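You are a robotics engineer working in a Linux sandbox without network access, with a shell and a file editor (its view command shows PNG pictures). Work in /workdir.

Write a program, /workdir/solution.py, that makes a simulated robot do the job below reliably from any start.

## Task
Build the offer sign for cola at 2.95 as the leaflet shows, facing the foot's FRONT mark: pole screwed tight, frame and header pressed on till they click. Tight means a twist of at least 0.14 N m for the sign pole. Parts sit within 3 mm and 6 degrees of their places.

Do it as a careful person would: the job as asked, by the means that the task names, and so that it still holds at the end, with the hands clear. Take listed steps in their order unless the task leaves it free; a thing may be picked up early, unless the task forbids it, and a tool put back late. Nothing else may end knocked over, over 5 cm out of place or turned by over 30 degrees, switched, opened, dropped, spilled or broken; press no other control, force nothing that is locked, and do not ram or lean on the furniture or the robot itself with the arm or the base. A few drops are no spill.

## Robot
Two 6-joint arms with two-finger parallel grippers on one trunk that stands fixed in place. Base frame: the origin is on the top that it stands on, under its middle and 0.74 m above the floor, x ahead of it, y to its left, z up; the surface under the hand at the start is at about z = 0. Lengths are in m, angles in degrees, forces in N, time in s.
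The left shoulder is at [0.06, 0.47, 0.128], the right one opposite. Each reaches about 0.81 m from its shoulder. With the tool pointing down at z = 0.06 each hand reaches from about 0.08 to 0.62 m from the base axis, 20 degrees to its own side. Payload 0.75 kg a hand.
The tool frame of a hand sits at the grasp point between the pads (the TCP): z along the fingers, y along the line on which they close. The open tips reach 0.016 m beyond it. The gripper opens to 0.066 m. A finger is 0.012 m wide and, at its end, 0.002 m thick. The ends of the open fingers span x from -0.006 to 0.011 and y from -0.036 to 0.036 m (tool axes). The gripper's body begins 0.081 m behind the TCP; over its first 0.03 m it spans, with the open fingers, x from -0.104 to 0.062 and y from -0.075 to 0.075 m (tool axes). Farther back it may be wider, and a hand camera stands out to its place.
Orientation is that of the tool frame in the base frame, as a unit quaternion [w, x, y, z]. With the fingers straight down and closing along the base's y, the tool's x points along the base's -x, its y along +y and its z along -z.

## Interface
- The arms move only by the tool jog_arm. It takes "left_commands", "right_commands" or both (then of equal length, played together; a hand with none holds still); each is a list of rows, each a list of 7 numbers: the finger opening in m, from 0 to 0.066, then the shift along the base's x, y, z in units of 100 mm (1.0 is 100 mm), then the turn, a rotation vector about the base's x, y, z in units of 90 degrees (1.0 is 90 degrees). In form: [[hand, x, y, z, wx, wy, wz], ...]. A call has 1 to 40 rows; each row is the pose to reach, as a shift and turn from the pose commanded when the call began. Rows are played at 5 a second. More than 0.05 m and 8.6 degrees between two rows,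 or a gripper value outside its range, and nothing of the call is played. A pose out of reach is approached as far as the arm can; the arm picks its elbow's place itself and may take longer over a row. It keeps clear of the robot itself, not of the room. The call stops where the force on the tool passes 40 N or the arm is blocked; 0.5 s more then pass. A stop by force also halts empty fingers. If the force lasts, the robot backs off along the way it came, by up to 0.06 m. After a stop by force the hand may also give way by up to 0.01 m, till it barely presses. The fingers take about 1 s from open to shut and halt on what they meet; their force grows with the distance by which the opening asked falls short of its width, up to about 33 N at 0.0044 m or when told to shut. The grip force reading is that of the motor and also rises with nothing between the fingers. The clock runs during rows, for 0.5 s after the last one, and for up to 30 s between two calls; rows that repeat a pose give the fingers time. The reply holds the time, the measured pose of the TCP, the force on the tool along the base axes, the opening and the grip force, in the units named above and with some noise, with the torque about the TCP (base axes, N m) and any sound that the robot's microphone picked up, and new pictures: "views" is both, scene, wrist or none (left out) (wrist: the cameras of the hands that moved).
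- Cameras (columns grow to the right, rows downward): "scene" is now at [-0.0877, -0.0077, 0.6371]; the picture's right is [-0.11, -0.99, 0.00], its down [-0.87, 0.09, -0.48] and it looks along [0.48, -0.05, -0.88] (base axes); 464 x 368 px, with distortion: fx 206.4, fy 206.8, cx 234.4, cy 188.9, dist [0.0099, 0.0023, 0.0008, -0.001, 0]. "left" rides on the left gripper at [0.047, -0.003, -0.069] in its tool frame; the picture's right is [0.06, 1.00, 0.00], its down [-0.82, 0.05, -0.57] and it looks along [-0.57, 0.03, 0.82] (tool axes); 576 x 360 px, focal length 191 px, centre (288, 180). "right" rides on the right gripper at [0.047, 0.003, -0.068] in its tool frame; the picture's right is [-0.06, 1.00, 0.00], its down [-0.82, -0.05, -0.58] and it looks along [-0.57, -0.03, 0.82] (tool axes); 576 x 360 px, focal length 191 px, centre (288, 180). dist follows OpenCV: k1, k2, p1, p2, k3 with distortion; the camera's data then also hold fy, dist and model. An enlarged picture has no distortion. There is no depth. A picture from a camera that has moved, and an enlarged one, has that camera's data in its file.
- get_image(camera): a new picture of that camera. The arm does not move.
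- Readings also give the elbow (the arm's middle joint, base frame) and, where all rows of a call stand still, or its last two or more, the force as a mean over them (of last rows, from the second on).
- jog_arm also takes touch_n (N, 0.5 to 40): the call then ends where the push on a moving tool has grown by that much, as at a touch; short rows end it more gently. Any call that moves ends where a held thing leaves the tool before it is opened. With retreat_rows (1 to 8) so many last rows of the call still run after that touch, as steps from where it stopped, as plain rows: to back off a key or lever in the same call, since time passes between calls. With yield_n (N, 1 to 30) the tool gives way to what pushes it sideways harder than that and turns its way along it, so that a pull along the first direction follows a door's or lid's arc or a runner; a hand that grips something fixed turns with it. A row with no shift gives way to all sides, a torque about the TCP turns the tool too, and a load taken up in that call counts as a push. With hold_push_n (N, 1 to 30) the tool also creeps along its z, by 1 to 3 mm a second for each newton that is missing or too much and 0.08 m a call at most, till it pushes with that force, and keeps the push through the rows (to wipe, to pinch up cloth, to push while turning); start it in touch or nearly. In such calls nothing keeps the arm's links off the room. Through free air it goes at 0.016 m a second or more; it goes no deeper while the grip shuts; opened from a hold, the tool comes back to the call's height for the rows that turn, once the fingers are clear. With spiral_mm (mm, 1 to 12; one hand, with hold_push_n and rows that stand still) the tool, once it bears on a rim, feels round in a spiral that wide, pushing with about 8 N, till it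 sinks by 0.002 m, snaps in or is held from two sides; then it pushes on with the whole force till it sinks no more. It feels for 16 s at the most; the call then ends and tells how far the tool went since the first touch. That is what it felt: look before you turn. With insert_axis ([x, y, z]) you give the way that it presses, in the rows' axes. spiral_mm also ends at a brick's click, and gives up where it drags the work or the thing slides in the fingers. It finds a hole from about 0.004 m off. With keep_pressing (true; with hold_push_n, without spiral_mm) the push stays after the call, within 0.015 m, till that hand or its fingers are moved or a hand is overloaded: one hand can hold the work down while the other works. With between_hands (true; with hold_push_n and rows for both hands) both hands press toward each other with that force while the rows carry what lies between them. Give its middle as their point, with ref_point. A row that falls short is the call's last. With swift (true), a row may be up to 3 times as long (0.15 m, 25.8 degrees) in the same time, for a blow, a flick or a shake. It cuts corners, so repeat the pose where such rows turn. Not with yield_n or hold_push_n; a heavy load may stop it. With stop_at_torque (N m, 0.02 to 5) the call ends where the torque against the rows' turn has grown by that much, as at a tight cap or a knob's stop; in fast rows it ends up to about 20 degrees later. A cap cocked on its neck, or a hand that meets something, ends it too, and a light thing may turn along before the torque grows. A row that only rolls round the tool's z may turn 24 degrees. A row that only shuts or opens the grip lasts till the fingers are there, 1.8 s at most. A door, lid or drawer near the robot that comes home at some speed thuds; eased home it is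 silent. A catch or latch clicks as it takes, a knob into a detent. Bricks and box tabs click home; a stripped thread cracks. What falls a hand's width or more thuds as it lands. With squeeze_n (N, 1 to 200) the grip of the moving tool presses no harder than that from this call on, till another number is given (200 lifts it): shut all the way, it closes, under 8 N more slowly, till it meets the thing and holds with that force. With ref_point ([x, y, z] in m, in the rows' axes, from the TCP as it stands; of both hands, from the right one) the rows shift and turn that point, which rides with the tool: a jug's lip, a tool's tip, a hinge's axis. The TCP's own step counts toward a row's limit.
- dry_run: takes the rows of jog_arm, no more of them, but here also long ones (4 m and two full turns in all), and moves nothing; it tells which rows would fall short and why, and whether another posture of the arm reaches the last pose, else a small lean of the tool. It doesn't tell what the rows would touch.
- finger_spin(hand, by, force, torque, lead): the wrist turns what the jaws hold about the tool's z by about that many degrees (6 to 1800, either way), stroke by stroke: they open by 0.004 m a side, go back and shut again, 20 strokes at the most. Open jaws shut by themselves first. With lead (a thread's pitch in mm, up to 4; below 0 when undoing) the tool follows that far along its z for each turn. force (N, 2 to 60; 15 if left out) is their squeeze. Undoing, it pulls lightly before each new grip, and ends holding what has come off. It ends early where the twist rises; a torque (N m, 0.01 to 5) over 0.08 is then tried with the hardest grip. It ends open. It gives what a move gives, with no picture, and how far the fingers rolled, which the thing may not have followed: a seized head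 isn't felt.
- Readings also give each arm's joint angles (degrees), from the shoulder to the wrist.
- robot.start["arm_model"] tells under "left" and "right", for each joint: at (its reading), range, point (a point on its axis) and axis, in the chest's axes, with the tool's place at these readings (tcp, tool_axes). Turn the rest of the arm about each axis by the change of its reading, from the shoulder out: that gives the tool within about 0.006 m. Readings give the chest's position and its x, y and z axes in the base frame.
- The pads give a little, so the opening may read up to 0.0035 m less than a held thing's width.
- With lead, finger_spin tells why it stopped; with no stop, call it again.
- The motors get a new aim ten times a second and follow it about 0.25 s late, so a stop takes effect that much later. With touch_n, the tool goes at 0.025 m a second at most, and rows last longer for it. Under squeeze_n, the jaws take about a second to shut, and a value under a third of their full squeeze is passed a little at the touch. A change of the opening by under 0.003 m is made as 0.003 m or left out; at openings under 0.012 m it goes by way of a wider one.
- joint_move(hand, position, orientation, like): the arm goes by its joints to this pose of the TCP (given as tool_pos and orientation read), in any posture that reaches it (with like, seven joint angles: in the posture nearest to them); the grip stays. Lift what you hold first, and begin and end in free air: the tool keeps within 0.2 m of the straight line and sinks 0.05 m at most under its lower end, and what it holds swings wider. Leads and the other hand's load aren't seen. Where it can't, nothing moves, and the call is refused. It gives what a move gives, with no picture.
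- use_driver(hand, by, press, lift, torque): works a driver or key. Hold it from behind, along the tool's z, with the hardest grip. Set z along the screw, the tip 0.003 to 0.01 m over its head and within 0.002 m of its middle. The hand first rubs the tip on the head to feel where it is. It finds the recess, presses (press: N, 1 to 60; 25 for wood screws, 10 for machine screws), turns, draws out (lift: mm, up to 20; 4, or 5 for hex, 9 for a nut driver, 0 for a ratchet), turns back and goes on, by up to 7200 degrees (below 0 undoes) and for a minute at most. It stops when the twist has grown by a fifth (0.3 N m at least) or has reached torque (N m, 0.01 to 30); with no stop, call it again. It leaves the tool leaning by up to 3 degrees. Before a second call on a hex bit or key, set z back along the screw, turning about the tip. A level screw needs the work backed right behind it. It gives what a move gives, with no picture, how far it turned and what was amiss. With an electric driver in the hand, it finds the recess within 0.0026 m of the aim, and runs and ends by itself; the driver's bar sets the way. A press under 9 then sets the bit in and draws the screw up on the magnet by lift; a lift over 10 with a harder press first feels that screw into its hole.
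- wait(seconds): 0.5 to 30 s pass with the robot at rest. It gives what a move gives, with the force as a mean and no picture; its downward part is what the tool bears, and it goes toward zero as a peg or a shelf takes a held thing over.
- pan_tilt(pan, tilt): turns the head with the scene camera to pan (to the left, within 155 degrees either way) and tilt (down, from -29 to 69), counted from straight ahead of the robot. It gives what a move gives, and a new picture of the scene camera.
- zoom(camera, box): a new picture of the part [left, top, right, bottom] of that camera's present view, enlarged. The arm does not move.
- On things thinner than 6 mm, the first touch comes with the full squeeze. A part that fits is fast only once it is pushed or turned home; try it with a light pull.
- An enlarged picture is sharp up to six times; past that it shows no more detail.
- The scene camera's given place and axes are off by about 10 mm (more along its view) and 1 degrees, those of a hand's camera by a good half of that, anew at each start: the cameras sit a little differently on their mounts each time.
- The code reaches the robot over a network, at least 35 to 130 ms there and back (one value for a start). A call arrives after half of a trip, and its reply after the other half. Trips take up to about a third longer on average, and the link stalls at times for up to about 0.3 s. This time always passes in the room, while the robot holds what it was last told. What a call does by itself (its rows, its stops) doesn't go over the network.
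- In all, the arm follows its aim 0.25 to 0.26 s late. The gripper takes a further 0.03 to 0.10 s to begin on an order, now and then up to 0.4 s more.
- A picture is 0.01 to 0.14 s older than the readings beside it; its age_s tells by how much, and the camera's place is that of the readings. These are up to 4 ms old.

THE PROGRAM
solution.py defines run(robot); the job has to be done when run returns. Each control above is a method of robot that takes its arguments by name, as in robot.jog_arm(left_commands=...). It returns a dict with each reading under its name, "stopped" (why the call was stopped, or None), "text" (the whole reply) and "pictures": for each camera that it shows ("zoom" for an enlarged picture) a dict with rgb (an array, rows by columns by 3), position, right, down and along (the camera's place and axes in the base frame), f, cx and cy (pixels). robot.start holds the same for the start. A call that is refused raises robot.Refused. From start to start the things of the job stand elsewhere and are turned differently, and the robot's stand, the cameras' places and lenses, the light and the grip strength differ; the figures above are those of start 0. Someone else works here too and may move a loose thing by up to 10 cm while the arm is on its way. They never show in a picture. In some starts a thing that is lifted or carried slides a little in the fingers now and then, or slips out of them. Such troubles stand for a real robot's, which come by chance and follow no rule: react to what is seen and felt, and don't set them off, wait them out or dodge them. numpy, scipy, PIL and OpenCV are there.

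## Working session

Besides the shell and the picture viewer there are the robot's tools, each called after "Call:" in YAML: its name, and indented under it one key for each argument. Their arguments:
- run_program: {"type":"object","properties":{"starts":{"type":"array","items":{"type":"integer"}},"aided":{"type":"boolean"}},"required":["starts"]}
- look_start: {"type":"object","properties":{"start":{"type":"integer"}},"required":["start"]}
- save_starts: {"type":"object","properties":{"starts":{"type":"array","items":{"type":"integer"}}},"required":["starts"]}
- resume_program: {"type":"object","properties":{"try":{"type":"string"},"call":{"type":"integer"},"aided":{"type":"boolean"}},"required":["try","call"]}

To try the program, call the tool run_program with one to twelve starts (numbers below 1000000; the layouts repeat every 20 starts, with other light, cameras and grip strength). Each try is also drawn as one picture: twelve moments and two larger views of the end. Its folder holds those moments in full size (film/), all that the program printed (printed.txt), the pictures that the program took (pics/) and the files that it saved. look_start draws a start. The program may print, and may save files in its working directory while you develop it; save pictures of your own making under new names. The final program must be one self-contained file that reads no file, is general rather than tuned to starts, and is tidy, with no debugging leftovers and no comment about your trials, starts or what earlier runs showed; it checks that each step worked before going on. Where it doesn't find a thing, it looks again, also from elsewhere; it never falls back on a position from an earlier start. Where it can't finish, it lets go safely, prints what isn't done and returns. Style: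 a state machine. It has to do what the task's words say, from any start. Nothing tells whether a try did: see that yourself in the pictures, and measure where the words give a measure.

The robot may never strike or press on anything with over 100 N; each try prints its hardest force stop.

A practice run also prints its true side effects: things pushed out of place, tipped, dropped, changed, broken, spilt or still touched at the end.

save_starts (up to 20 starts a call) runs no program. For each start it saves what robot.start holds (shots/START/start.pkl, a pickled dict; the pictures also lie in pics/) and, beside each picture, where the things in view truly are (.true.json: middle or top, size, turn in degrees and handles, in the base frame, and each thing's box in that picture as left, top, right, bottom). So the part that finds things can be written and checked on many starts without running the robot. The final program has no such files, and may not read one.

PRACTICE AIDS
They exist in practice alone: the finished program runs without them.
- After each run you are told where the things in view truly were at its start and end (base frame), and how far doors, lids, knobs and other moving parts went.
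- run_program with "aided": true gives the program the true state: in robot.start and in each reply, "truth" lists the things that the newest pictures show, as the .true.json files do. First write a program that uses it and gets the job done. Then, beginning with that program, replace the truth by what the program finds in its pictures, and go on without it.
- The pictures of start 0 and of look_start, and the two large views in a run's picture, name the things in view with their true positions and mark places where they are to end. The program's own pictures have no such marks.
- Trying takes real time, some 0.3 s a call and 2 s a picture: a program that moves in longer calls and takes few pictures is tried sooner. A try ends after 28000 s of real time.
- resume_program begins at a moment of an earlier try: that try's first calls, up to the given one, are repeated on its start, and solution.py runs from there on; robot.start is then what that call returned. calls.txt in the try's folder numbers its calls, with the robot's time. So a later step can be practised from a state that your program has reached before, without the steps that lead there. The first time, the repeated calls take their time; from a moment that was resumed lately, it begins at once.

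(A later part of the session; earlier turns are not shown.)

View /workdir/pics/m.png

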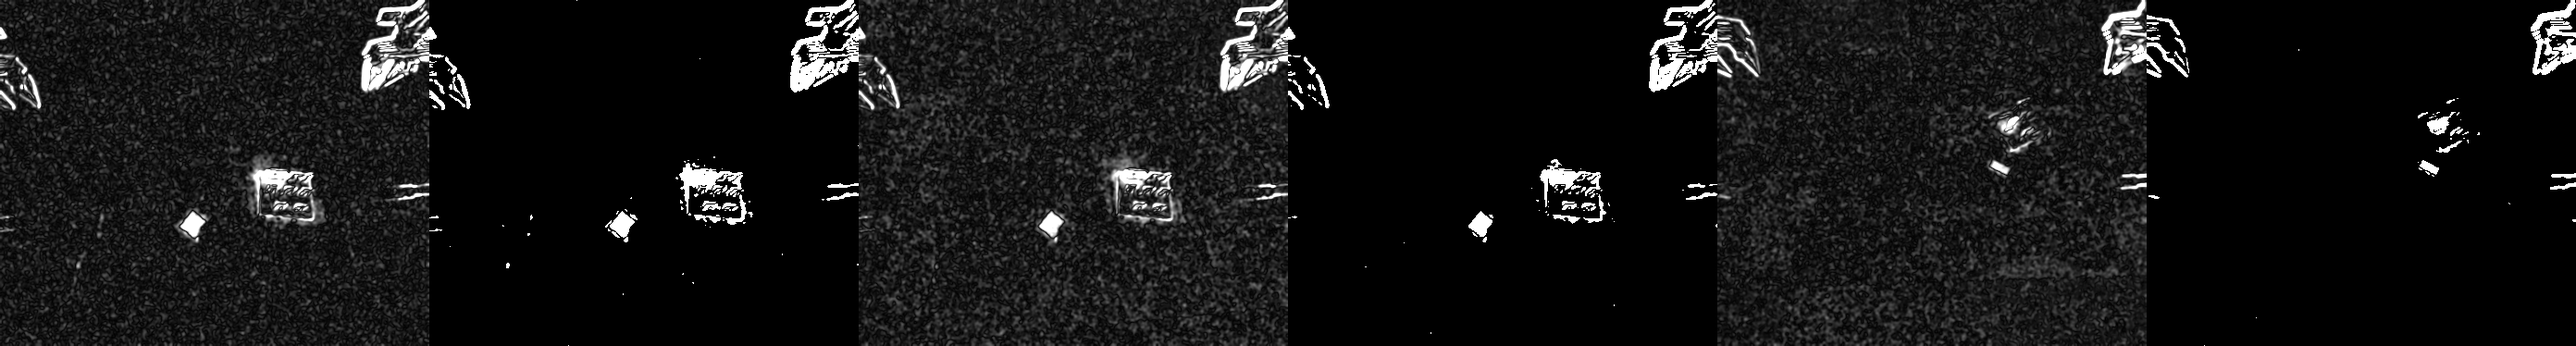

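```bash
cd /workdir && cat src/k_job.py
```

```text
# ---------------------------------------------------------------- the job

SETBACKS, REPEATS, CHOICES = 12, 5, 40
SEARCH = ((0, 0), (0, 0), (0, 1), (0, -1), (1, 0), (-1, 0))
GRIP_SLACK = spread(2.5, 0.3, 3, 0.6, 3, 0.6)
SLIDE = spread(1, 0.05, 1, 0.15, 2, 0.15)
NUDGE = spread(1, 1, 0, 0, 0, 0.7)
ALIGNED = spread(0.6, 0.5, 3, 0.7, 0.7, 0.5)
TIGHT = 0.24


class Job:
    """The state machine: each state is a method that gives the name of the next one."""

    def __init__(self, robot):
        self.cell = Cell(robot)
        self.world, self.finder = self.cell.world, Survey(self.cell)
        self.todo, self.unknown = list(SEATS), ["leaflet", "foot", "holder", "frame", "header", "tiles", "pole"]
        self.step, self.watcher, self.setbacks, self.choices, self.amiss, self.unread = None, "scene", [], 0, False, False

    def run(self, state="calibrate"):
        while state != "done":
            try:
                state = getattr(self, state)()
            except Exception as trouble:
                print(f"Setback in {state}: {trouble}.")
                self.setbacks.append(trouble)
                if state in ("give_up", "finish"):
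                    state = {"give_up": "finish", "finish": "done"}[state]
                else:
                    repeats = [*map(str, self.setbacks)].count(str(trouble))
                    state = "recover" if len(self.setbacks) < SETBACKS and repeats < REPEATS else "give_up"
        print("Not done: " + ", ".join(self.todo) + "." if self.todo else "The sign is built.")

    @property
    def part(self):
        return self.todo[0]

    @property
    def seat(self):
        return SEATS[self.part]

    # States

    def calibrate(self):
        for hand in HANDS:
            self.cell.find_fingers(hand)
        return "survey"

    def survey(self):
        while self.unknown:
            if not self.finder.find(self.unknown[0]) and self.unknown[0] not in self.world.things:
                raise Trouble(f"no camera shows the {self.unknown[0]}")
            self.unknown.pop(0)
        return "choose"

    def choose(self):
        if not self.todo:
            return "finish"
        self.choices += 1
        if self.choices > CHOICES:
            return "give_up"
        if self.is_on() and self.part == "pole":
            return "screw"
        if self.is_on() and not self.amiss:
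            return "check"
        self.step = Planner(self.cell, self.part).next_step(self.unread)
        if self.step.state in ("pick", "drag"):
            self.finder.remember(self.part)
        if self.step.state != "hand_over":
            self.cell.park(OTHER[self.step.hand])
        return self.step.state

    def pick(self):
        hand, stuck = self.step.hand, self.is_on() and self.seat.clicks
        if not self.reach_for_part():
            return "choose"
        self.take_hold(hand, self.step.grasp)
        if stuck:
            self.step = self.step._replace(T=self.seat.T)
            return "press"
        self.cell.line(hand, at(z=55) @ self.world.place(hand))
        self.in_hand(hand)
        return "choose"

    def drag(self):
        cell, (_, hand, grasp, shift) = self.cell, self.step
        if not self.reach_for_part():
            return "choose"
        T = self.world.place(self.part) @ grasp.T
        cell.grip(hand, 0)
        cell.arrive(hand, T @ at(z=-16), T @ at(z=-45), spread(2, 2, 2, 2, 2, 2))
        cell.line(hand, T, 0.005)
        for share in (0, 0.1, 0.4, 0.7, 1):
            cell.push(hand, pose(share * shift[:3, 3]) @ at(z=-3) @ T, -10 * Z)
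        cell.line(hand, at(z=3) @ shift @ T, 0.005)
        cell.line(hand, shift @ T @ at(z=-45))
        self.world.put(self.part, SHAPES[self.part], None, shift @ self.world.place(self.part), FALLEN)
        self.finder.fallen.pop(self.part, None)
        self.lose(self.part)
        return "survey"

    def hand_over(self):
        cell, world = self.cell, self.world
        _, taker, grasp, T = self.step
        giver = OTHER[taker]
        cell.park(taker)
        cell.travel(giver, T @ inv(world.relative(self.part)))
        self.in_hand(giver)
        if self.part in TILES:
            tile = world.place(self.part)
            camera = look_out(cell, taker, apply(tile, 33 * MM * Z), [-tile[:3, 1]] + [tile[:3, 1]] * (not self.unread))
            self.see(camera, self.part)
            if self.unread and not cell.reads(camera, self.part):
                raise Trouble(f"the print of the {self.part} does not show")
            self.unread = False
            if np.abs(offset(world.place(self.part), tile)[3:]).max() > 25 * DEG:
                return "choose"
        cell.grip(taker, grasp.opening)
        cell.travel(taker, world.place(self.part) @ grasp.T @ at(z=-90))
        self.see(taker, self.part)
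        self.take_hold(taker, grasp)
        self.let_go(giver)
        self.in_hand(taker)
        return "choose"

    def mount(self):
        cell, world, name, seat, hand = self.cell, self.world, self.part, self.seat, self.step.hand
        cell.travel(hand, self.over_seat(seat.entry + 45))
        self.post_watcher()
        world.doubt("foot", 5 * NUDGE)
        self.watch()
        self.come_over_seat(seat.entry + 32, (seat.berth, 0))
        for aside in SEARCH:
            self.line_up(aside)
            T, cell.clicked = self.over_seat(0, aside), False
            cell.push(hand, at(z=max(seat.entry - 11, 0)) @ T, -6 * seat.clicks * Z)
            self.touched()
            if cell.clicked or self.has_entered():
                return "press"
            cell.line(hand, at(z=seat.entry + 15) @ T)
        raise Trouble(f"the {name} does not enter its place")

    def press(self):
        """Takes the part to the bottom of its seat, presses it home, squares it and lets go."""
        cell, world, name, seat, hand = self.cell, self.world, self.part, self.seat, self.step.hand
        T, square = self.over_seat(0), self.home() @ inv(world.relative(name))
        if not cell.clicked:
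            cell.line(hand, T, 0.005)
        for force in range(12, 48, 5) if seat.clicks else [3]:
            if not cell.clicked and cell.readings[hand + "_force"][2] < 35:
                cell.push(hand, T, -force * Z)
        if seat.clicks and not cell.clicked:
            raise Trouble(f"the {name} does not click")
        world.put(name, SHAPES[name], seat.parent, self.step.T, spread(0.5, 0.5, 2, 0.5, 0.5, 1))
        self.touched(3 if self.amiss else 1)
        self.amiss = False
        cell.line(hand, square, 0.005)
        self.let_go(hand)
        return "choose"

    def screw(self):
        cell, world = self.cell, self.world
        hand, first, last = screwing(cell)
        self.step, self.watcher = self.step._replace(hand=hand, T=at(z=18)), "scene"
        cell.park(OTHER[hand])
        cell.grip(hand, 0.056)
        cell.travel(hand, round_collar(hand, world.place("foot"), first) @ at(z=-90))
        self.see(hand, "foot")
        cell.line(hand, round_collar(hand, world.place("foot"), first) @ at(z=-20))
        turned, snug = 0, False
        while turned < 6 * 360:
            self.see(hand, "foot")
            T = round_collar(hand, world.place("foot"), first)
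            cell.arrive(hand, T, T @ at(z=-20), spread(1, 1, 2, 1, 1, 10))
            if cell.grip(hand, 0, squeeze_n=200 if snug else 20) < 0.024:
                raise Missing("pole")
            stopped = cell.roll(hand, 45, 1.5, stop_at_torque=TIGHT) if snug else cell.roll(hand, last - first, 12, stop_at_torque=0.14)
            angle = cell.posture(hand)[5] / DEG - first
            cell.grip(hand, 0.056, squeeze_n=200)
            world.doubt("foot", 2 * NUDGE)
            if snug and stopped:
                world.put("pole", SHAPES["pole"], "foot", self.step.T, spread(0.1, 0.1, 2, 0.2, 0.2, 1))
                cell.line(hand, T @ at(z=-75))
                return "check"
            cell.roll(hand, -angle, 22)
            turned, snug = turned + max(angle, 45), stopped
        raise Trouble("the pole does not come tight")

    def check(self):
        self.post_watcher()
        self.watch()
        self.amiss = (np.abs(self.misplacement(self.home())) > spread(2.5, 2.5, 2, 4, 4, 4)).any()
        if self.amiss:
            raise Trouble(f"the {self.part} does not sit in its place")
        self.todo.pop(0)
        self.watcher, self.setbacks, self.choices, self.cell.clicked = "scene", [], 0, False
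        return "choose"

    def recover(self):
        """Backs off, and notes what has to be looked for again."""
        cell, world, trouble = self.cell, self.world, self.setbacks[-1]
        self.watcher = "scene"
        for hand in sorted(HANDS, key=lambda hand: len(world.carried(hand))):
            for name in world.carried(hand):
                if not cell.holds(hand):
                    self.lose(name)
            if not world.carried(hand) and cell.opening[hand] == 0:
                cell.grip(hand, cell.width(hand) + 0.02, squeeze_n=200)
            cell.withdraw(hand)
        if isinstance(trouble, Missing) and trouble.name in world.things:
            root = world.lineage(trouble.name)[-1]
            again = len(self.setbacks) > 1 and str(self.setbacks[-2]) == str(trouble)
            if root == "foot":
                self.touched(10)
            if root in HANDS:
                world.doubt(trouble.name, SLIP)
            elif trouble.name == self.part and (again or trouble.name in self.finder.fallen):
                self.lose(trouble.name)
            else:
                self.unknown.append(root)
        return "survey"

    def give_up(self):
        """Sets down on the table what a hand still holds."""
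        cell, world = self.cell, self.world
        for hand in HANDS:
            cell.withdraw(hand)
            for name in world.carried(hand):
                T = free_place(cell, hand)
                cell.travel(hand, at(z=60) @ T)
                cell.line(hand, T, 0.005)
                world.hand_to(name, None, GRIP_SLACK)
                self.let_go(hand)
        return "finish"

    def finish(self):
        for hand in HANDS:
            self.cell.park(hand)
        return "done"

    # Taking and letting go

    def see(self, camera, *names):
        found = self.cell.sight(camera, names)
        for name in names:
            if name not in found:
                raise Missing(name)

    def reach_for_part(self):
        """Brings the hand over the part and looks at it closely. Tells whether it lies as was planned for."""
        cell, world, name = self.cell, self.world, self.part
        _, hand, grasp, _ = self.step
        planned, root = world.place(name), world.lineage(name)[-1]
        cell.grip(hand, grasp.opening)
        cell.travel(hand, planned @ grasp.T @ at(z=-90))
        if root != name:
            world.doubt(root, 5 * NUDGE)
            self.see(hand, root, name)
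        elif not self.finder.confirm(hand, name):
            raise Missing(name)
        self.unread = name in TILES and root == name and not cell.reads(hand, name)
        return (np.abs(offset(world.place(name), planned)) < spread(30, 30, 30, 15, 15, 15)).all()

    def lose(self, name):
        """Notes that a part may have fallen. Should it turn up in its seat, it has yet to be pressed home."""
        self.finder.lose(name)
        self.amiss = SEATS[name].clicks
        self.unknown.append(name)

    def feel(self, hand):
        """Checks that the part is still held; it may have slid in the fingers."""
        if not self.cell.holds(hand):
            raise Trouble(f"the {self.part} has left the hand")
        self.world.doubt(self.part, SLIDE)

    def in_hand(self, hand):
        self.feel(hand)
        self.cell.sight(hand, [self.part])

    def take_hold(self, hand, grasp):
        """Brings the fingers round the part, looking at it on the way, and shuts them."""
        cell, world, name = self.cell, self.world, self.part
        tolerance = spread(1.5, 1, 2, 1, 1.5, 1.5)
        cell.line(hand, world.place(name) @ grasp.T @ at(z=-45))
        cell.correct(hand, world.place(name) @ grasp.T @ at(z=-45), 0.5)
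        for _ in range(4):
            if not cell.sight(hand, [name]) and world.things[name].parent not in HANDS:
                raise Missing(name)
            T = world.place(name) @ grasp.T
            if cell.is_at(hand, T @ at(z=-16), 1.3 * tolerance):
                break
            cell.arrive(hand, T @ at(z=-16), T @ at(z=-45), tolerance)
        if grasp.opening > grasp.width:
            cell.line(hand, T, 0.005)
        else:
            self.straddle(hand, T)
        cell.grasp[hand] = grasp
        aside = offset(inv(world.place(hand)) @ T, np.eye(4)) * [1, 0, 1, 0, 1, 0]
        cell.grip(hand, 0)
        if not cell.holds(hand):
            raise Missing(name)
        world.put(name, SHAPES[name], hand, moved(np.eye(4), aside) @ inv(grasp.T), GRIP_SLACK)
        self.finder.fallen.pop(name, None)

    def straddle(self, hand, T):
        """Gets the fingers round a lying tile as wide as they open: one pushes it along, and the other comes down just past it."""
        down = self.world.place(self.part)[:3, 1] * np.sign(self.world.place(self.part)[:3, 1] @ T[:3, 2])
        tip = pose(apply(T, np.array([2, 33, 16]) * MM), np.c_[np.cross(T[:3, 1], down), T[:3, 1], down])
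        for aside, depth, lean in ((5, -12, 8), (5, 0, 8), (-4, 0, 8), (-8, 1, -1)):
            self.cell.line(hand, tip @ at(0, aside, depth, rx(lean)) @ inv(tip) @ T, 0.002)

    def let_go(self, hand):
        """Opens the fingers and draws them back till they are clear."""
        cell = self.cell
        cell.grip(hand, cell.grasp[hand].width + 0.02)
        near, far = (self.world.place(hand) @ at(z=-back) for back in (45, 72))
        tight = cell.space(hand).clearance(joints_for(hand, near))[0] < 0.01
        cell.line(hand, far if tight and ease(joints_for(hand, far)) > 0 else near)

    # Bringing a part to its seat

    def post_watcher(self):
        """Has the other hand look at the seat from the side."""
        if self.watcher == "scene":
            T, hand = self.world.place(self.seat.parent) @ self.step.T, self.step.hand
            across = self.world.place(hand)[:3, 1] if self.part == "pole" else T[:3, 1]
            self.watcher = look_out(self.cell, OTHER[hand], apply(T, self.seat.entry * MM * Z), [across, -across])

    def watch(self):
        """Looks at the part and at what it goes on, from the working hand and from the side."""
        world, seat, hand = self.world, self.seat, self.step.hand
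        if world.carried(hand):
            self.feel(hand)
        names = [*reversed(world.lineage(seat.parent)), self.part]
        zone = np.array(list(itertools.product((-seat.reach, seat.reach), (-10, 10), (seat.entry - 10, seat.entry + 20)))) * MM
        missing = [seat.parent, self.part]
        for camera in dict.fromkeys((hand, self.watcher, "scene")):
            if missing or camera == self.watcher:
                found = self.cell.sight(camera, names, apply(world.place(seat.parent) @ self.step.T, zone))
                missing = [name for name in missing if name not in found or (name in TILES and camera == hand)]
        if missing:
            raise Missing(missing[0])

    def touched(self, hardness=1):
        """The foot may have shifted, and the frame turned on the pole."""
        self.world.doubt("foot", NUDGE)
        if "frame" in self.world.riders("foot"):
            self.world.doubt("frame", hardness * spread(0, 0, 0, 0, 0, 0.7))

    def is_on(self):
        return self.world.things[self.part].parent == self.seat.parent

    def home(self):
        """Where the part belongs. The header goes by the foot, so that it brings the frame square."""
        parent = self.world.place("foot") @ SEATS["frame"].T if self.part == "header" else self.world.place(self.seat.parent)
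        return parent @ self.step.T

    def misplacement(self, T):
        """How far the part is from a pose, in the axes of that pose."""
        return offset(inv(T) @ self.world.place(self.part), np.eye(4))

    def has_entered(self):
        self.watch()
        error = self.misplacement(self.world.place(self.seat.parent) @ self.step.T)
        return error[2] < (self.seat.entry - 5) * MM and np.abs(error[:2]).max() < 3 * MM

    def over_seat(self, height, aside=(0, 0)):
        """The tool's pose at which the held part is so many millimetres over its place and aside."""
        return self.world.place(self.seat.parent) @ at(*aside, height) @ self.step.T @ inv(self.world.relative(self.part))

    def come_over_seat(self, height, aside=(0, 0)):
        cell, hand = self.cell, self.step.hand
        if rate(cell, hand, [self.over_seat(0)], cell.width(hand), cell.solids()) == np.inf:
            raise Trouble(f"the {self.part} cannot be put in as it is held")
        way = self.over_seat(height + 23, (self.seat.berth, 0))
        cell.arrive(hand, self.over_seat(height, aside), way, ALIGNED, self.world.relative(self.part))

    def line_up(self, aside):
        """Brings the part just over its place, till the cameras agree that it is there."""
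        height = self.seat.entry + 7
        self.come_over_seat(height, aside)
        for _ in range(4):
            self.watch()
            near = self.cell.is_at(self.step.hand, self.over_seat(height, aside), 3 * ALIGNED, self.world.relative(self.part))
            self.come_over_seat(height, aside)
            if near:
                break


def run(robot):
    Job(robot).run()
```

```bash
cd /workdir && cat src/g_cell.py
```

```text
# ---------------------------------------------------------------- moving and looking

RUN_UP = np.array([1, -1.5, -1.5, 1.5, 1.5, 3]) * DEG
FRICTION = np.array([0.25, 0.65, 0.65, 0.15, 0.3, 0.4]) * DEG
STIFFNESS = np.array([250, 280, 185, 45, 45, 10])
PARKED = {"left": at(340, 470, 260, DOWN), "right": at(340, -470, 260, DOWN)}
NEAR = spread(40, 40, 40, 20, 20, 20)
SLIP = spread(7, 0.1, 7, 0.3, 10, 0.3)
LEAN = spread(1, 1, 1, 4, 2, 1)
PAD = at(2, 0, 8)
LEAST_QUALITY = {"foot": 0.65, "holder": 0.45, "pole": 0.35}


def edge_on(T, eye):
    return abs(unit(T[:3, 3] - eye) @ T[:3, 1]) < 0.25


def blur(name, shape, T, eye):
    """The errors that a fit is prone to: along the line of sight, and in the plane of a flat part that is seen edge on."""
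    errors = [np.r_[0.005 * (apply(T, shape.corners.mean(0)) - eye), 0, 0, 0]]
    if name in (*TILES, "frame", "header") and edge_on(T, eye):
        shift, angle = (12 * MM, 20 * DEG) if name in TILES else (2 * MM, 1.5 * DEG)
        errors += [np.r_[shift * T[:3, 0], 0, 0, 0], np.r_[shift * T[:3, 2], 0, 0, 0], np.r_[0, 0, 0, angle * T[:3, 1]]]
    return np.transpose(errors) @ errors


class Trouble(Exception):
    """A step did not work."""


class Missing(Trouble):
    """A thing has to be looked for again."""

    def __init__(self, name, why="is not where it was"):
        super().__init__(f"the {name} {why}")
        self.name = name


class Cell:
    """The robot's controls in terms of true poses."""

    def __init__(self, robot):
        self.robot, self.world, self.readings = robot, World(), dict(robot.start)
        self.lens = dict(robot.start["pictures"])
        self.command = {hand: self.reading(hand) for hand in HANDS}
        self.lead = {hand: np.array([0.3, -0.9, 0.5, 0, -1, 0.6]) * DEG for hand in HANDS}
        self.drag = {hand: np.zeros(6) for hand in HANDS}
        self.opening, self.grasp, self.clicked = {hand: 0.066 for hand in HANDS}, {}, False
        self.nominal = {hand: inv(self.reading(hand)) @ read_camera(self.lens[hand]) for hand in HANDS}
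        self.nominal["scene"] = read_camera(self.lens["scene"])
        self.take(robot.start)

    def reading(self, hand):
        w, x, y, z = self.readings[hand + "_orientation"]
        return pose(self.readings[hand + "_tool_pos"], Rotation.from_quat([x, y, z, w]).as_matrix())

    def width(self, hand):
        return self.readings[hand + "_width"]

    def take(self, reply):
        self.readings.update(reply)
        self.clicked |= "snap" in reply.get("text", "")
        for hand in HANDS:
            if hand + "_tool_pos" in reply:
                self.world.joints[hand] = joints_for(hand, self.reading(hand))
        return reply

    def call(self, control, **arguments):
        return self.take(getattr(self.robot, control)(**arguments))

    def posture(self, hand):
        return self.world.joints[hand] + self.world.x[self.world.zero[hand]]

    def aims(self, hand, joints):
        """The commands that take the joints truly through these angles, against their sag and friction."""
        commands = []
        for before, q in zip([self.posture(hand), *joints], joints):
            self.drag[hand] = np.clip(self.drag[hand] + q - before, -FRICTION, FRICTION)
            commands.append(tool_at(hand, q - self.world.x[self.world.zero[hand]] + self.lead[hand] + self.drag[hand]))
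        return commands

    def play(self, hand, poses, **options):
        """Commands these poses, one a row."""
        for first in range(0, len(poses), 40):
            part = poses[first:first + 40]
            rows = [[self.opening[hand], *map(float, offset(T, self.command[hand]) / np.repeat([0.1, np.pi / 2], 3))] for T in part]
            before = self.world.joints[hand]
            reply = self.call("jog_arm", **{hand + "_commands": rows}, **options)
            self.world.loosen(hand, np.abs(self.world.joints[hand] - before).max() + 2 * DEG)
            self.command[hand] = self.reading(hand) if reply["stopped"] else part[-1]
            if "out of reach" in reply["text"] and not reply["stopped"]:
                self.command_anew(hand)
                raise Trouble(f"the {hand} arm fell short")
            if reply["stopped"]:
                break
        return reply

    def command_anew(self, hand):
        """After a row that fell short, the commanded pose is unknown: this sets it to a known one."""
        T = self.command[hand] = at(z=10) @ self.reading(hand)
        x, y, z, w = map(float, Rotation.from_matrix(T[:3, :3]).as_quat())
        self.call("joint_move", hand=hand, position=T[:3, 3].tolist(), orientation=[w, x, y, z], like=self.readings[hand + "_joint angles"])

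    def follow(self, hand, poses, shift, angle=4 * DEG, **options):
        """Passes through poses at a pace of so many metres and radians a row, starting and ending softly."""
        poses = [self.command[hand], *poses]
        steps = np.array([offset(B, A) for A, B in zip(poses, poses[1:])])
        cost = np.maximum(np.linalg.norm(steps[:, :3], axis=1) / shift, np.linalg.norm(steps[:, 3:], axis=1) / angle)
        cost = np.r_[0, np.cumsum(cost + 1e-9)]
        pace = np.ones(int(cost[-1]) + 2)
        pace[[0, -1]] = 0.5
        rows = []
        for c in np.cumsum(pace) / pace.sum() * cost[-1]:
            i = min(np.searchsorted(cost, c) - 1, len(steps) - 1)
            rows.append(moved(poses[i], steps[i] * (c - cost[i]) / (cost[i + 1] - cost[i])))
        return self.play(hand, rows, **options)

    def go(self, hand, joints, shift, angle=4 * DEG):
        if self.follow(hand, self.aims(hand, joints), shift, angle)["stopped"]:
            raise Trouble(f"the {hand} arm was stopped")

    def line(self, hand, T, pace=0.012):
        self.go(hand, [joints_for(hand, T)], pace)

    def travel(self, hand, T):
        """Takes the tool to a pose by a free path."""
        space = self.space(hand)
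        routes = (space.path(self.posture(hand), joints_for(hand, T), margin) for margin in (0.025, 0.025, 0.015))
        route = next((route for route in routes if route is not None), None)
        if route is None:
            raise Trouble(f"the {hand} arm has no free way")
        pace = 0.7 if self.world.carried(hand) else 1
        self.go(hand, np.vstack([space.sweep(a, b) for a, b in zip(route, route[1:])]), 0.04 * pace, 7.5 * DEG * pace)
        self.correct(hand, T, 0.8)

    def correct(self, hand, T, gain):
        """Learns the joints' sag from how the tool, in free air, has missed the pose that it went to."""
        self.lead[hand] = np.clip(self.lead[hand] + gain * (joints_for(hand, T) - self.posture(hand)), -5 * DEG, 5 * DEG)

    def park(self, hand):
        if not self.is_at(hand, PARKED[hand], NEAR):
            self.travel(hand, PARKED[hand])

    def withdraw(self, hand):
        """Leaves whatever the hand is near, lifting a load and drawing empty fingers back, and parks it."""
        T = self.world.place(hand)
        away = at(z=50) @ T if self.world.carried(hand) else T @ at(z=-50)
        if not self.is_at(hand, PARKED[hand], NEAR) and ease(joints_for(hand, away)) > 0:
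            self.line(hand, away)
        self.park(hand)

    def is_at(self, hand, T, tolerance, point=np.eye(4)):
        """Whether a point of the tool is within the tolerance, in its own axes, of where this pose puts it."""
        return (np.abs(offset(inv(T @ point) @ self.world.place(hand) @ point, np.eye(4))) <= tolerance).all()

    def arrive(self, hand, T, way, tolerance, point=np.eye(4)):
        """Comes to a pose through a free one.

        Each try runs up from the same side, so that the joints' friction repeats and can be allowed for.
        """
        goal, free = joints_for(hand, T), joints_for(hand, way)
        if ease(goal) < -3:
            raise Trouble(f"the {hand} arm does not reach")
        for attempt in range(7):
            self.go(hand, [free, free + RUN_UP, free, goal], 0.012, 2 * DEG)
            if self.is_at(hand, T, tolerance, point):
                return
            if attempt > 1 and not self.is_at(hand, T, 10 * tolerance, point):
                raise Trouble(f"the {hand} arm is held back")
            self.correct(hand, T, 0.4 if attempt > 1 or self.is_at(hand, T, 3 * tolerance, point) else 0.9)

    def push(self, hand, T, force):
        """Commands a pose and so much beyond it as the soft joints need to push there with this force."""
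        q = joints_for(hand, T)
        slope = (tool_at(hand, q + 1e-6 * np.eye(6))[:, :3, 3] - T[:3, 3]) / 1e-6
        return self.follow(hand, self.aims(hand, [q + slope @ force / STIFFNESS]), 0.003)

    def roll(self, hand, angle, step, **options):
        """Rolls the tool about its z, so many degrees a row. Tells whether it was stopped."""
        start, count = self.command[hand], int(abs(angle) / step) + 1
        poses = [start @ at(R=rz(angle * (i + 1) / count)) for i in range(count)]
        rows = int(160 / step)
        return any(self.play(hand, poses[i:i + rows], **options)["stopped"] for i in range(0, count, rows))

    def grip(self, hand, opening, **options):
        self.opening[hand] = min(float(opening), 0.066)
        self.play(hand, [self.command[hand]] * 2, **options)
        return self.width(hand)

    def holds(self, hand):
        width = self.grasp[hand].width
        return max(width - 0.005, 0.001) < self.width(hand) < width + 0.003

    def arm(self, hand):
        return arm_boxes(hand, self.posture(hand), self.width(hand))

    def solids(self, without=()):
        """The fixtures and the things that stand about."""
        world = self.world
        return FIXTURES + [(world.place(name), thing.shape.hull) for name, thing in world.things.items()
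                           if len(thing.shape.hull) and not {*without, *HANDS} & {*world.lineage(name)}]

    def space(self, hand):
        """The room that an arm has with what it carries."""
        world, other = self.world, OTHER[hand]
        load = [apply(world.relative(name), skin(SHAPES[name].hull, 0.012)) for name in world.carried(hand)]
        solids = self.solids() + self.arm(other) + [(world.place(name), SHAPES[name].hull) for name in world.carried(other)]
        return Space(hand, np.vstack([hand_points(self.width(hand)), *load]), solids)

    def turn_head(self, pan):
        self.lens["scene"] = self.call("pan_tilt", pan=pan, tilt=60)["pictures"]["scene"]
        self.nominal["scene"] = read_camera(self.lens["scene"])

    def picture(self, camera, points, margin):
        """An enlarged picture that holds these points; None where they are out of view."""
        lens = self.lens[camera]
        height, width = lens["rgb"].shape[:2]
        Q = apply(inv(self.world.camera(camera, self.nominal[camera])), points)
        Q = Q[Q[:, 2] > 0.02]
        if not len(Q):
            return None
        uv, border = Q[:, :2] / Q[:, 2:] * lens["f"] + [lens["cx"], lens["cy"]], margin * lens["f"] / Q[:, 2:]
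        size = np.array([width, height])
        lo, hi = np.maximum((uv - border).min(0), 0), np.minimum((uv + border).max(0), size)
        if (hi <= lo).any():
            return None
        half = size / 2 * np.clip(((hi - lo) / size).max(), 1 / 6, 0.99)
        middle = np.clip((lo + hi) / 2, half, size - half)
        return self.call("zoom", camera=camera, box=[*map(float, middle - half), *map(float, middle + half)])["pictures"]["zoom"]

    def view(self, camera, picture, name, alone=False):
        """A picture for finding a thing in, knowing what blocks the sight (alone: but for what rides on it)."""
        world = self.world
        blockers = [(thing.shape, world.place(other)) for other, thing in world.things.items()
                    if len(thing.shape.hull) and other != name and not (alone and name in world.lineage(other))]
        blockers += [(Shape(np.c_[boxes.reshape(-1, 6) / MM, np.zeros(len(boxes))]), T)
                     for hand in HANDS if hand != camera for T, boxes in self.arm(hand)]
        view = View(picture, world.camera(camera, self.nominal[camera]), blockers)
        if camera in HANDS and name in SHAPES:
            for side, shadow in itertools.product((-1, 1), FINGER_SHADOWS):
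                if name in world.riders(camera):
                    blockers.append((Convex((shadow + [0, self.grasp[camera].width / 2 + MM, 0]) * [1, side, 1]), world.place(camera)))
                else:
                    view.cover(apply(world.place(camera), (shadow + [0, self.width(camera) / 2, 0]) * [1, side, 1]))
        return view

    def sight(self, camera, names, detail=None):
        """Looks at things in a picture of them all, and in one of some points of detail. Gives those that it finds."""
        world = self.world
        self.call("wait", seconds=0.5)
        doubt = max(np.diag(world.expect(name, camera, self.nominal[camera])[1])[:3].max() for name in names)
        corners = np.vstack([apply(world.place(name), world.things[name].shape.corners) for name in names])
        pictures = [self.picture(camera, points, 3 * np.sqrt(doubt) + 4 * MM) for points in (corners, detail) if points is not None]
        pictures = [picture for picture in pictures if picture is not None]
        return [name for name in names if pictures and
                self.absorb(camera, name, [self.view(camera, picture, name) for picture in pictures], LEAST_QUALITY.get(name, 0.5))]

    def shifts(self, name, eye):
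        """Where a part may have got to unnoticed: a pose on its parent, the spread round it, and the quality that proves it."""
        thing = self.world.things[name]
        if thing.parent == "holder":
            return [(thing.reference, LEAN, 0.6)]
        if name not in SHAPES or thing.parent not in HANDS or (name in TILES and edge_on(self.world.place(name), eye)):
            return []
        twists = () if edge_on(self.world.place(name), eye) else (-20, 20, -40, 40, -60, 60)
        return [(thing.reference, SLIP, 0)] + [(PAD @ at(R=ry(twist)) @ inv(PAD) @ thing.reference, SLIP, 0.7) for twist in twists]

    def absorb(self, camera, name, views, least):
        """Fits a thing to views of it and, if it is there, learns from them."""
        world, thing, eye = self.world, self.world.things[name], views[0].T[:3, 3]

        def attempt(reference, slack):
            thing.reference = reference
            J, covariance = world.expect(name, camera, self.nominal[camera])
            covariance += J[:, thing.index] * slack ** 2 @ J[:, thing.index].T
            return locate(views, thing.shape, world.place(name), covariance), J, covariance, reference, slack

        best = attempt(thing.reference, 0)
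        for reference, slack, proof in self.shifts(name, eye):
            if best[0].quality < 0.8:
                other = attempt(reference, slack)
                best = other if other[0].quality > max(best[0].quality + 0.1, least, proof) else best
        fit, J, covariance, thing.reference, slack = best
        if fit.quality >= least:
            world.doubt(name, slack)
            world.learn(name, J, covariance, fit, blur(name, thing.shape, fit.T, eye))
        return fit.quality >= least

    def reads(self, camera, name):
        """Sets right, by its print, which way round a tile is. Tells whether the print showed."""
        thing, T = self.world.things[name], self.world.place(name)
        picture = self.picture(camera, apply(T, thing.shape.corners), 0.01)
        if picture is None:
            return False
        view, flips = self.view(camera, picture, name), thing.shape.flips()
        shifts = [at(x, 0, z) for x, z in itertools.product((0, -1, 1, -2, 2), repeat=2)]
        credits = [view.credit(thing.shape, T @ flip @ shifts).max() for flip in flips]
        thing.reference = thing.reference @ flips[np.argmax(credits)]
        return max(credits) > 0.1

    def find_fingers(self, hand):
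        """Learns where the hand's camera sits from its view of the fingertips."""
        self.world.put(hand + " fingers", fingers(self.width(hand)), hand, np.eye(4), spread(0.3, 0.2, 0.3, 0.3, 0.3, 0.2))
        return bool(self.sight(hand, [hand + " fingers"]))
```

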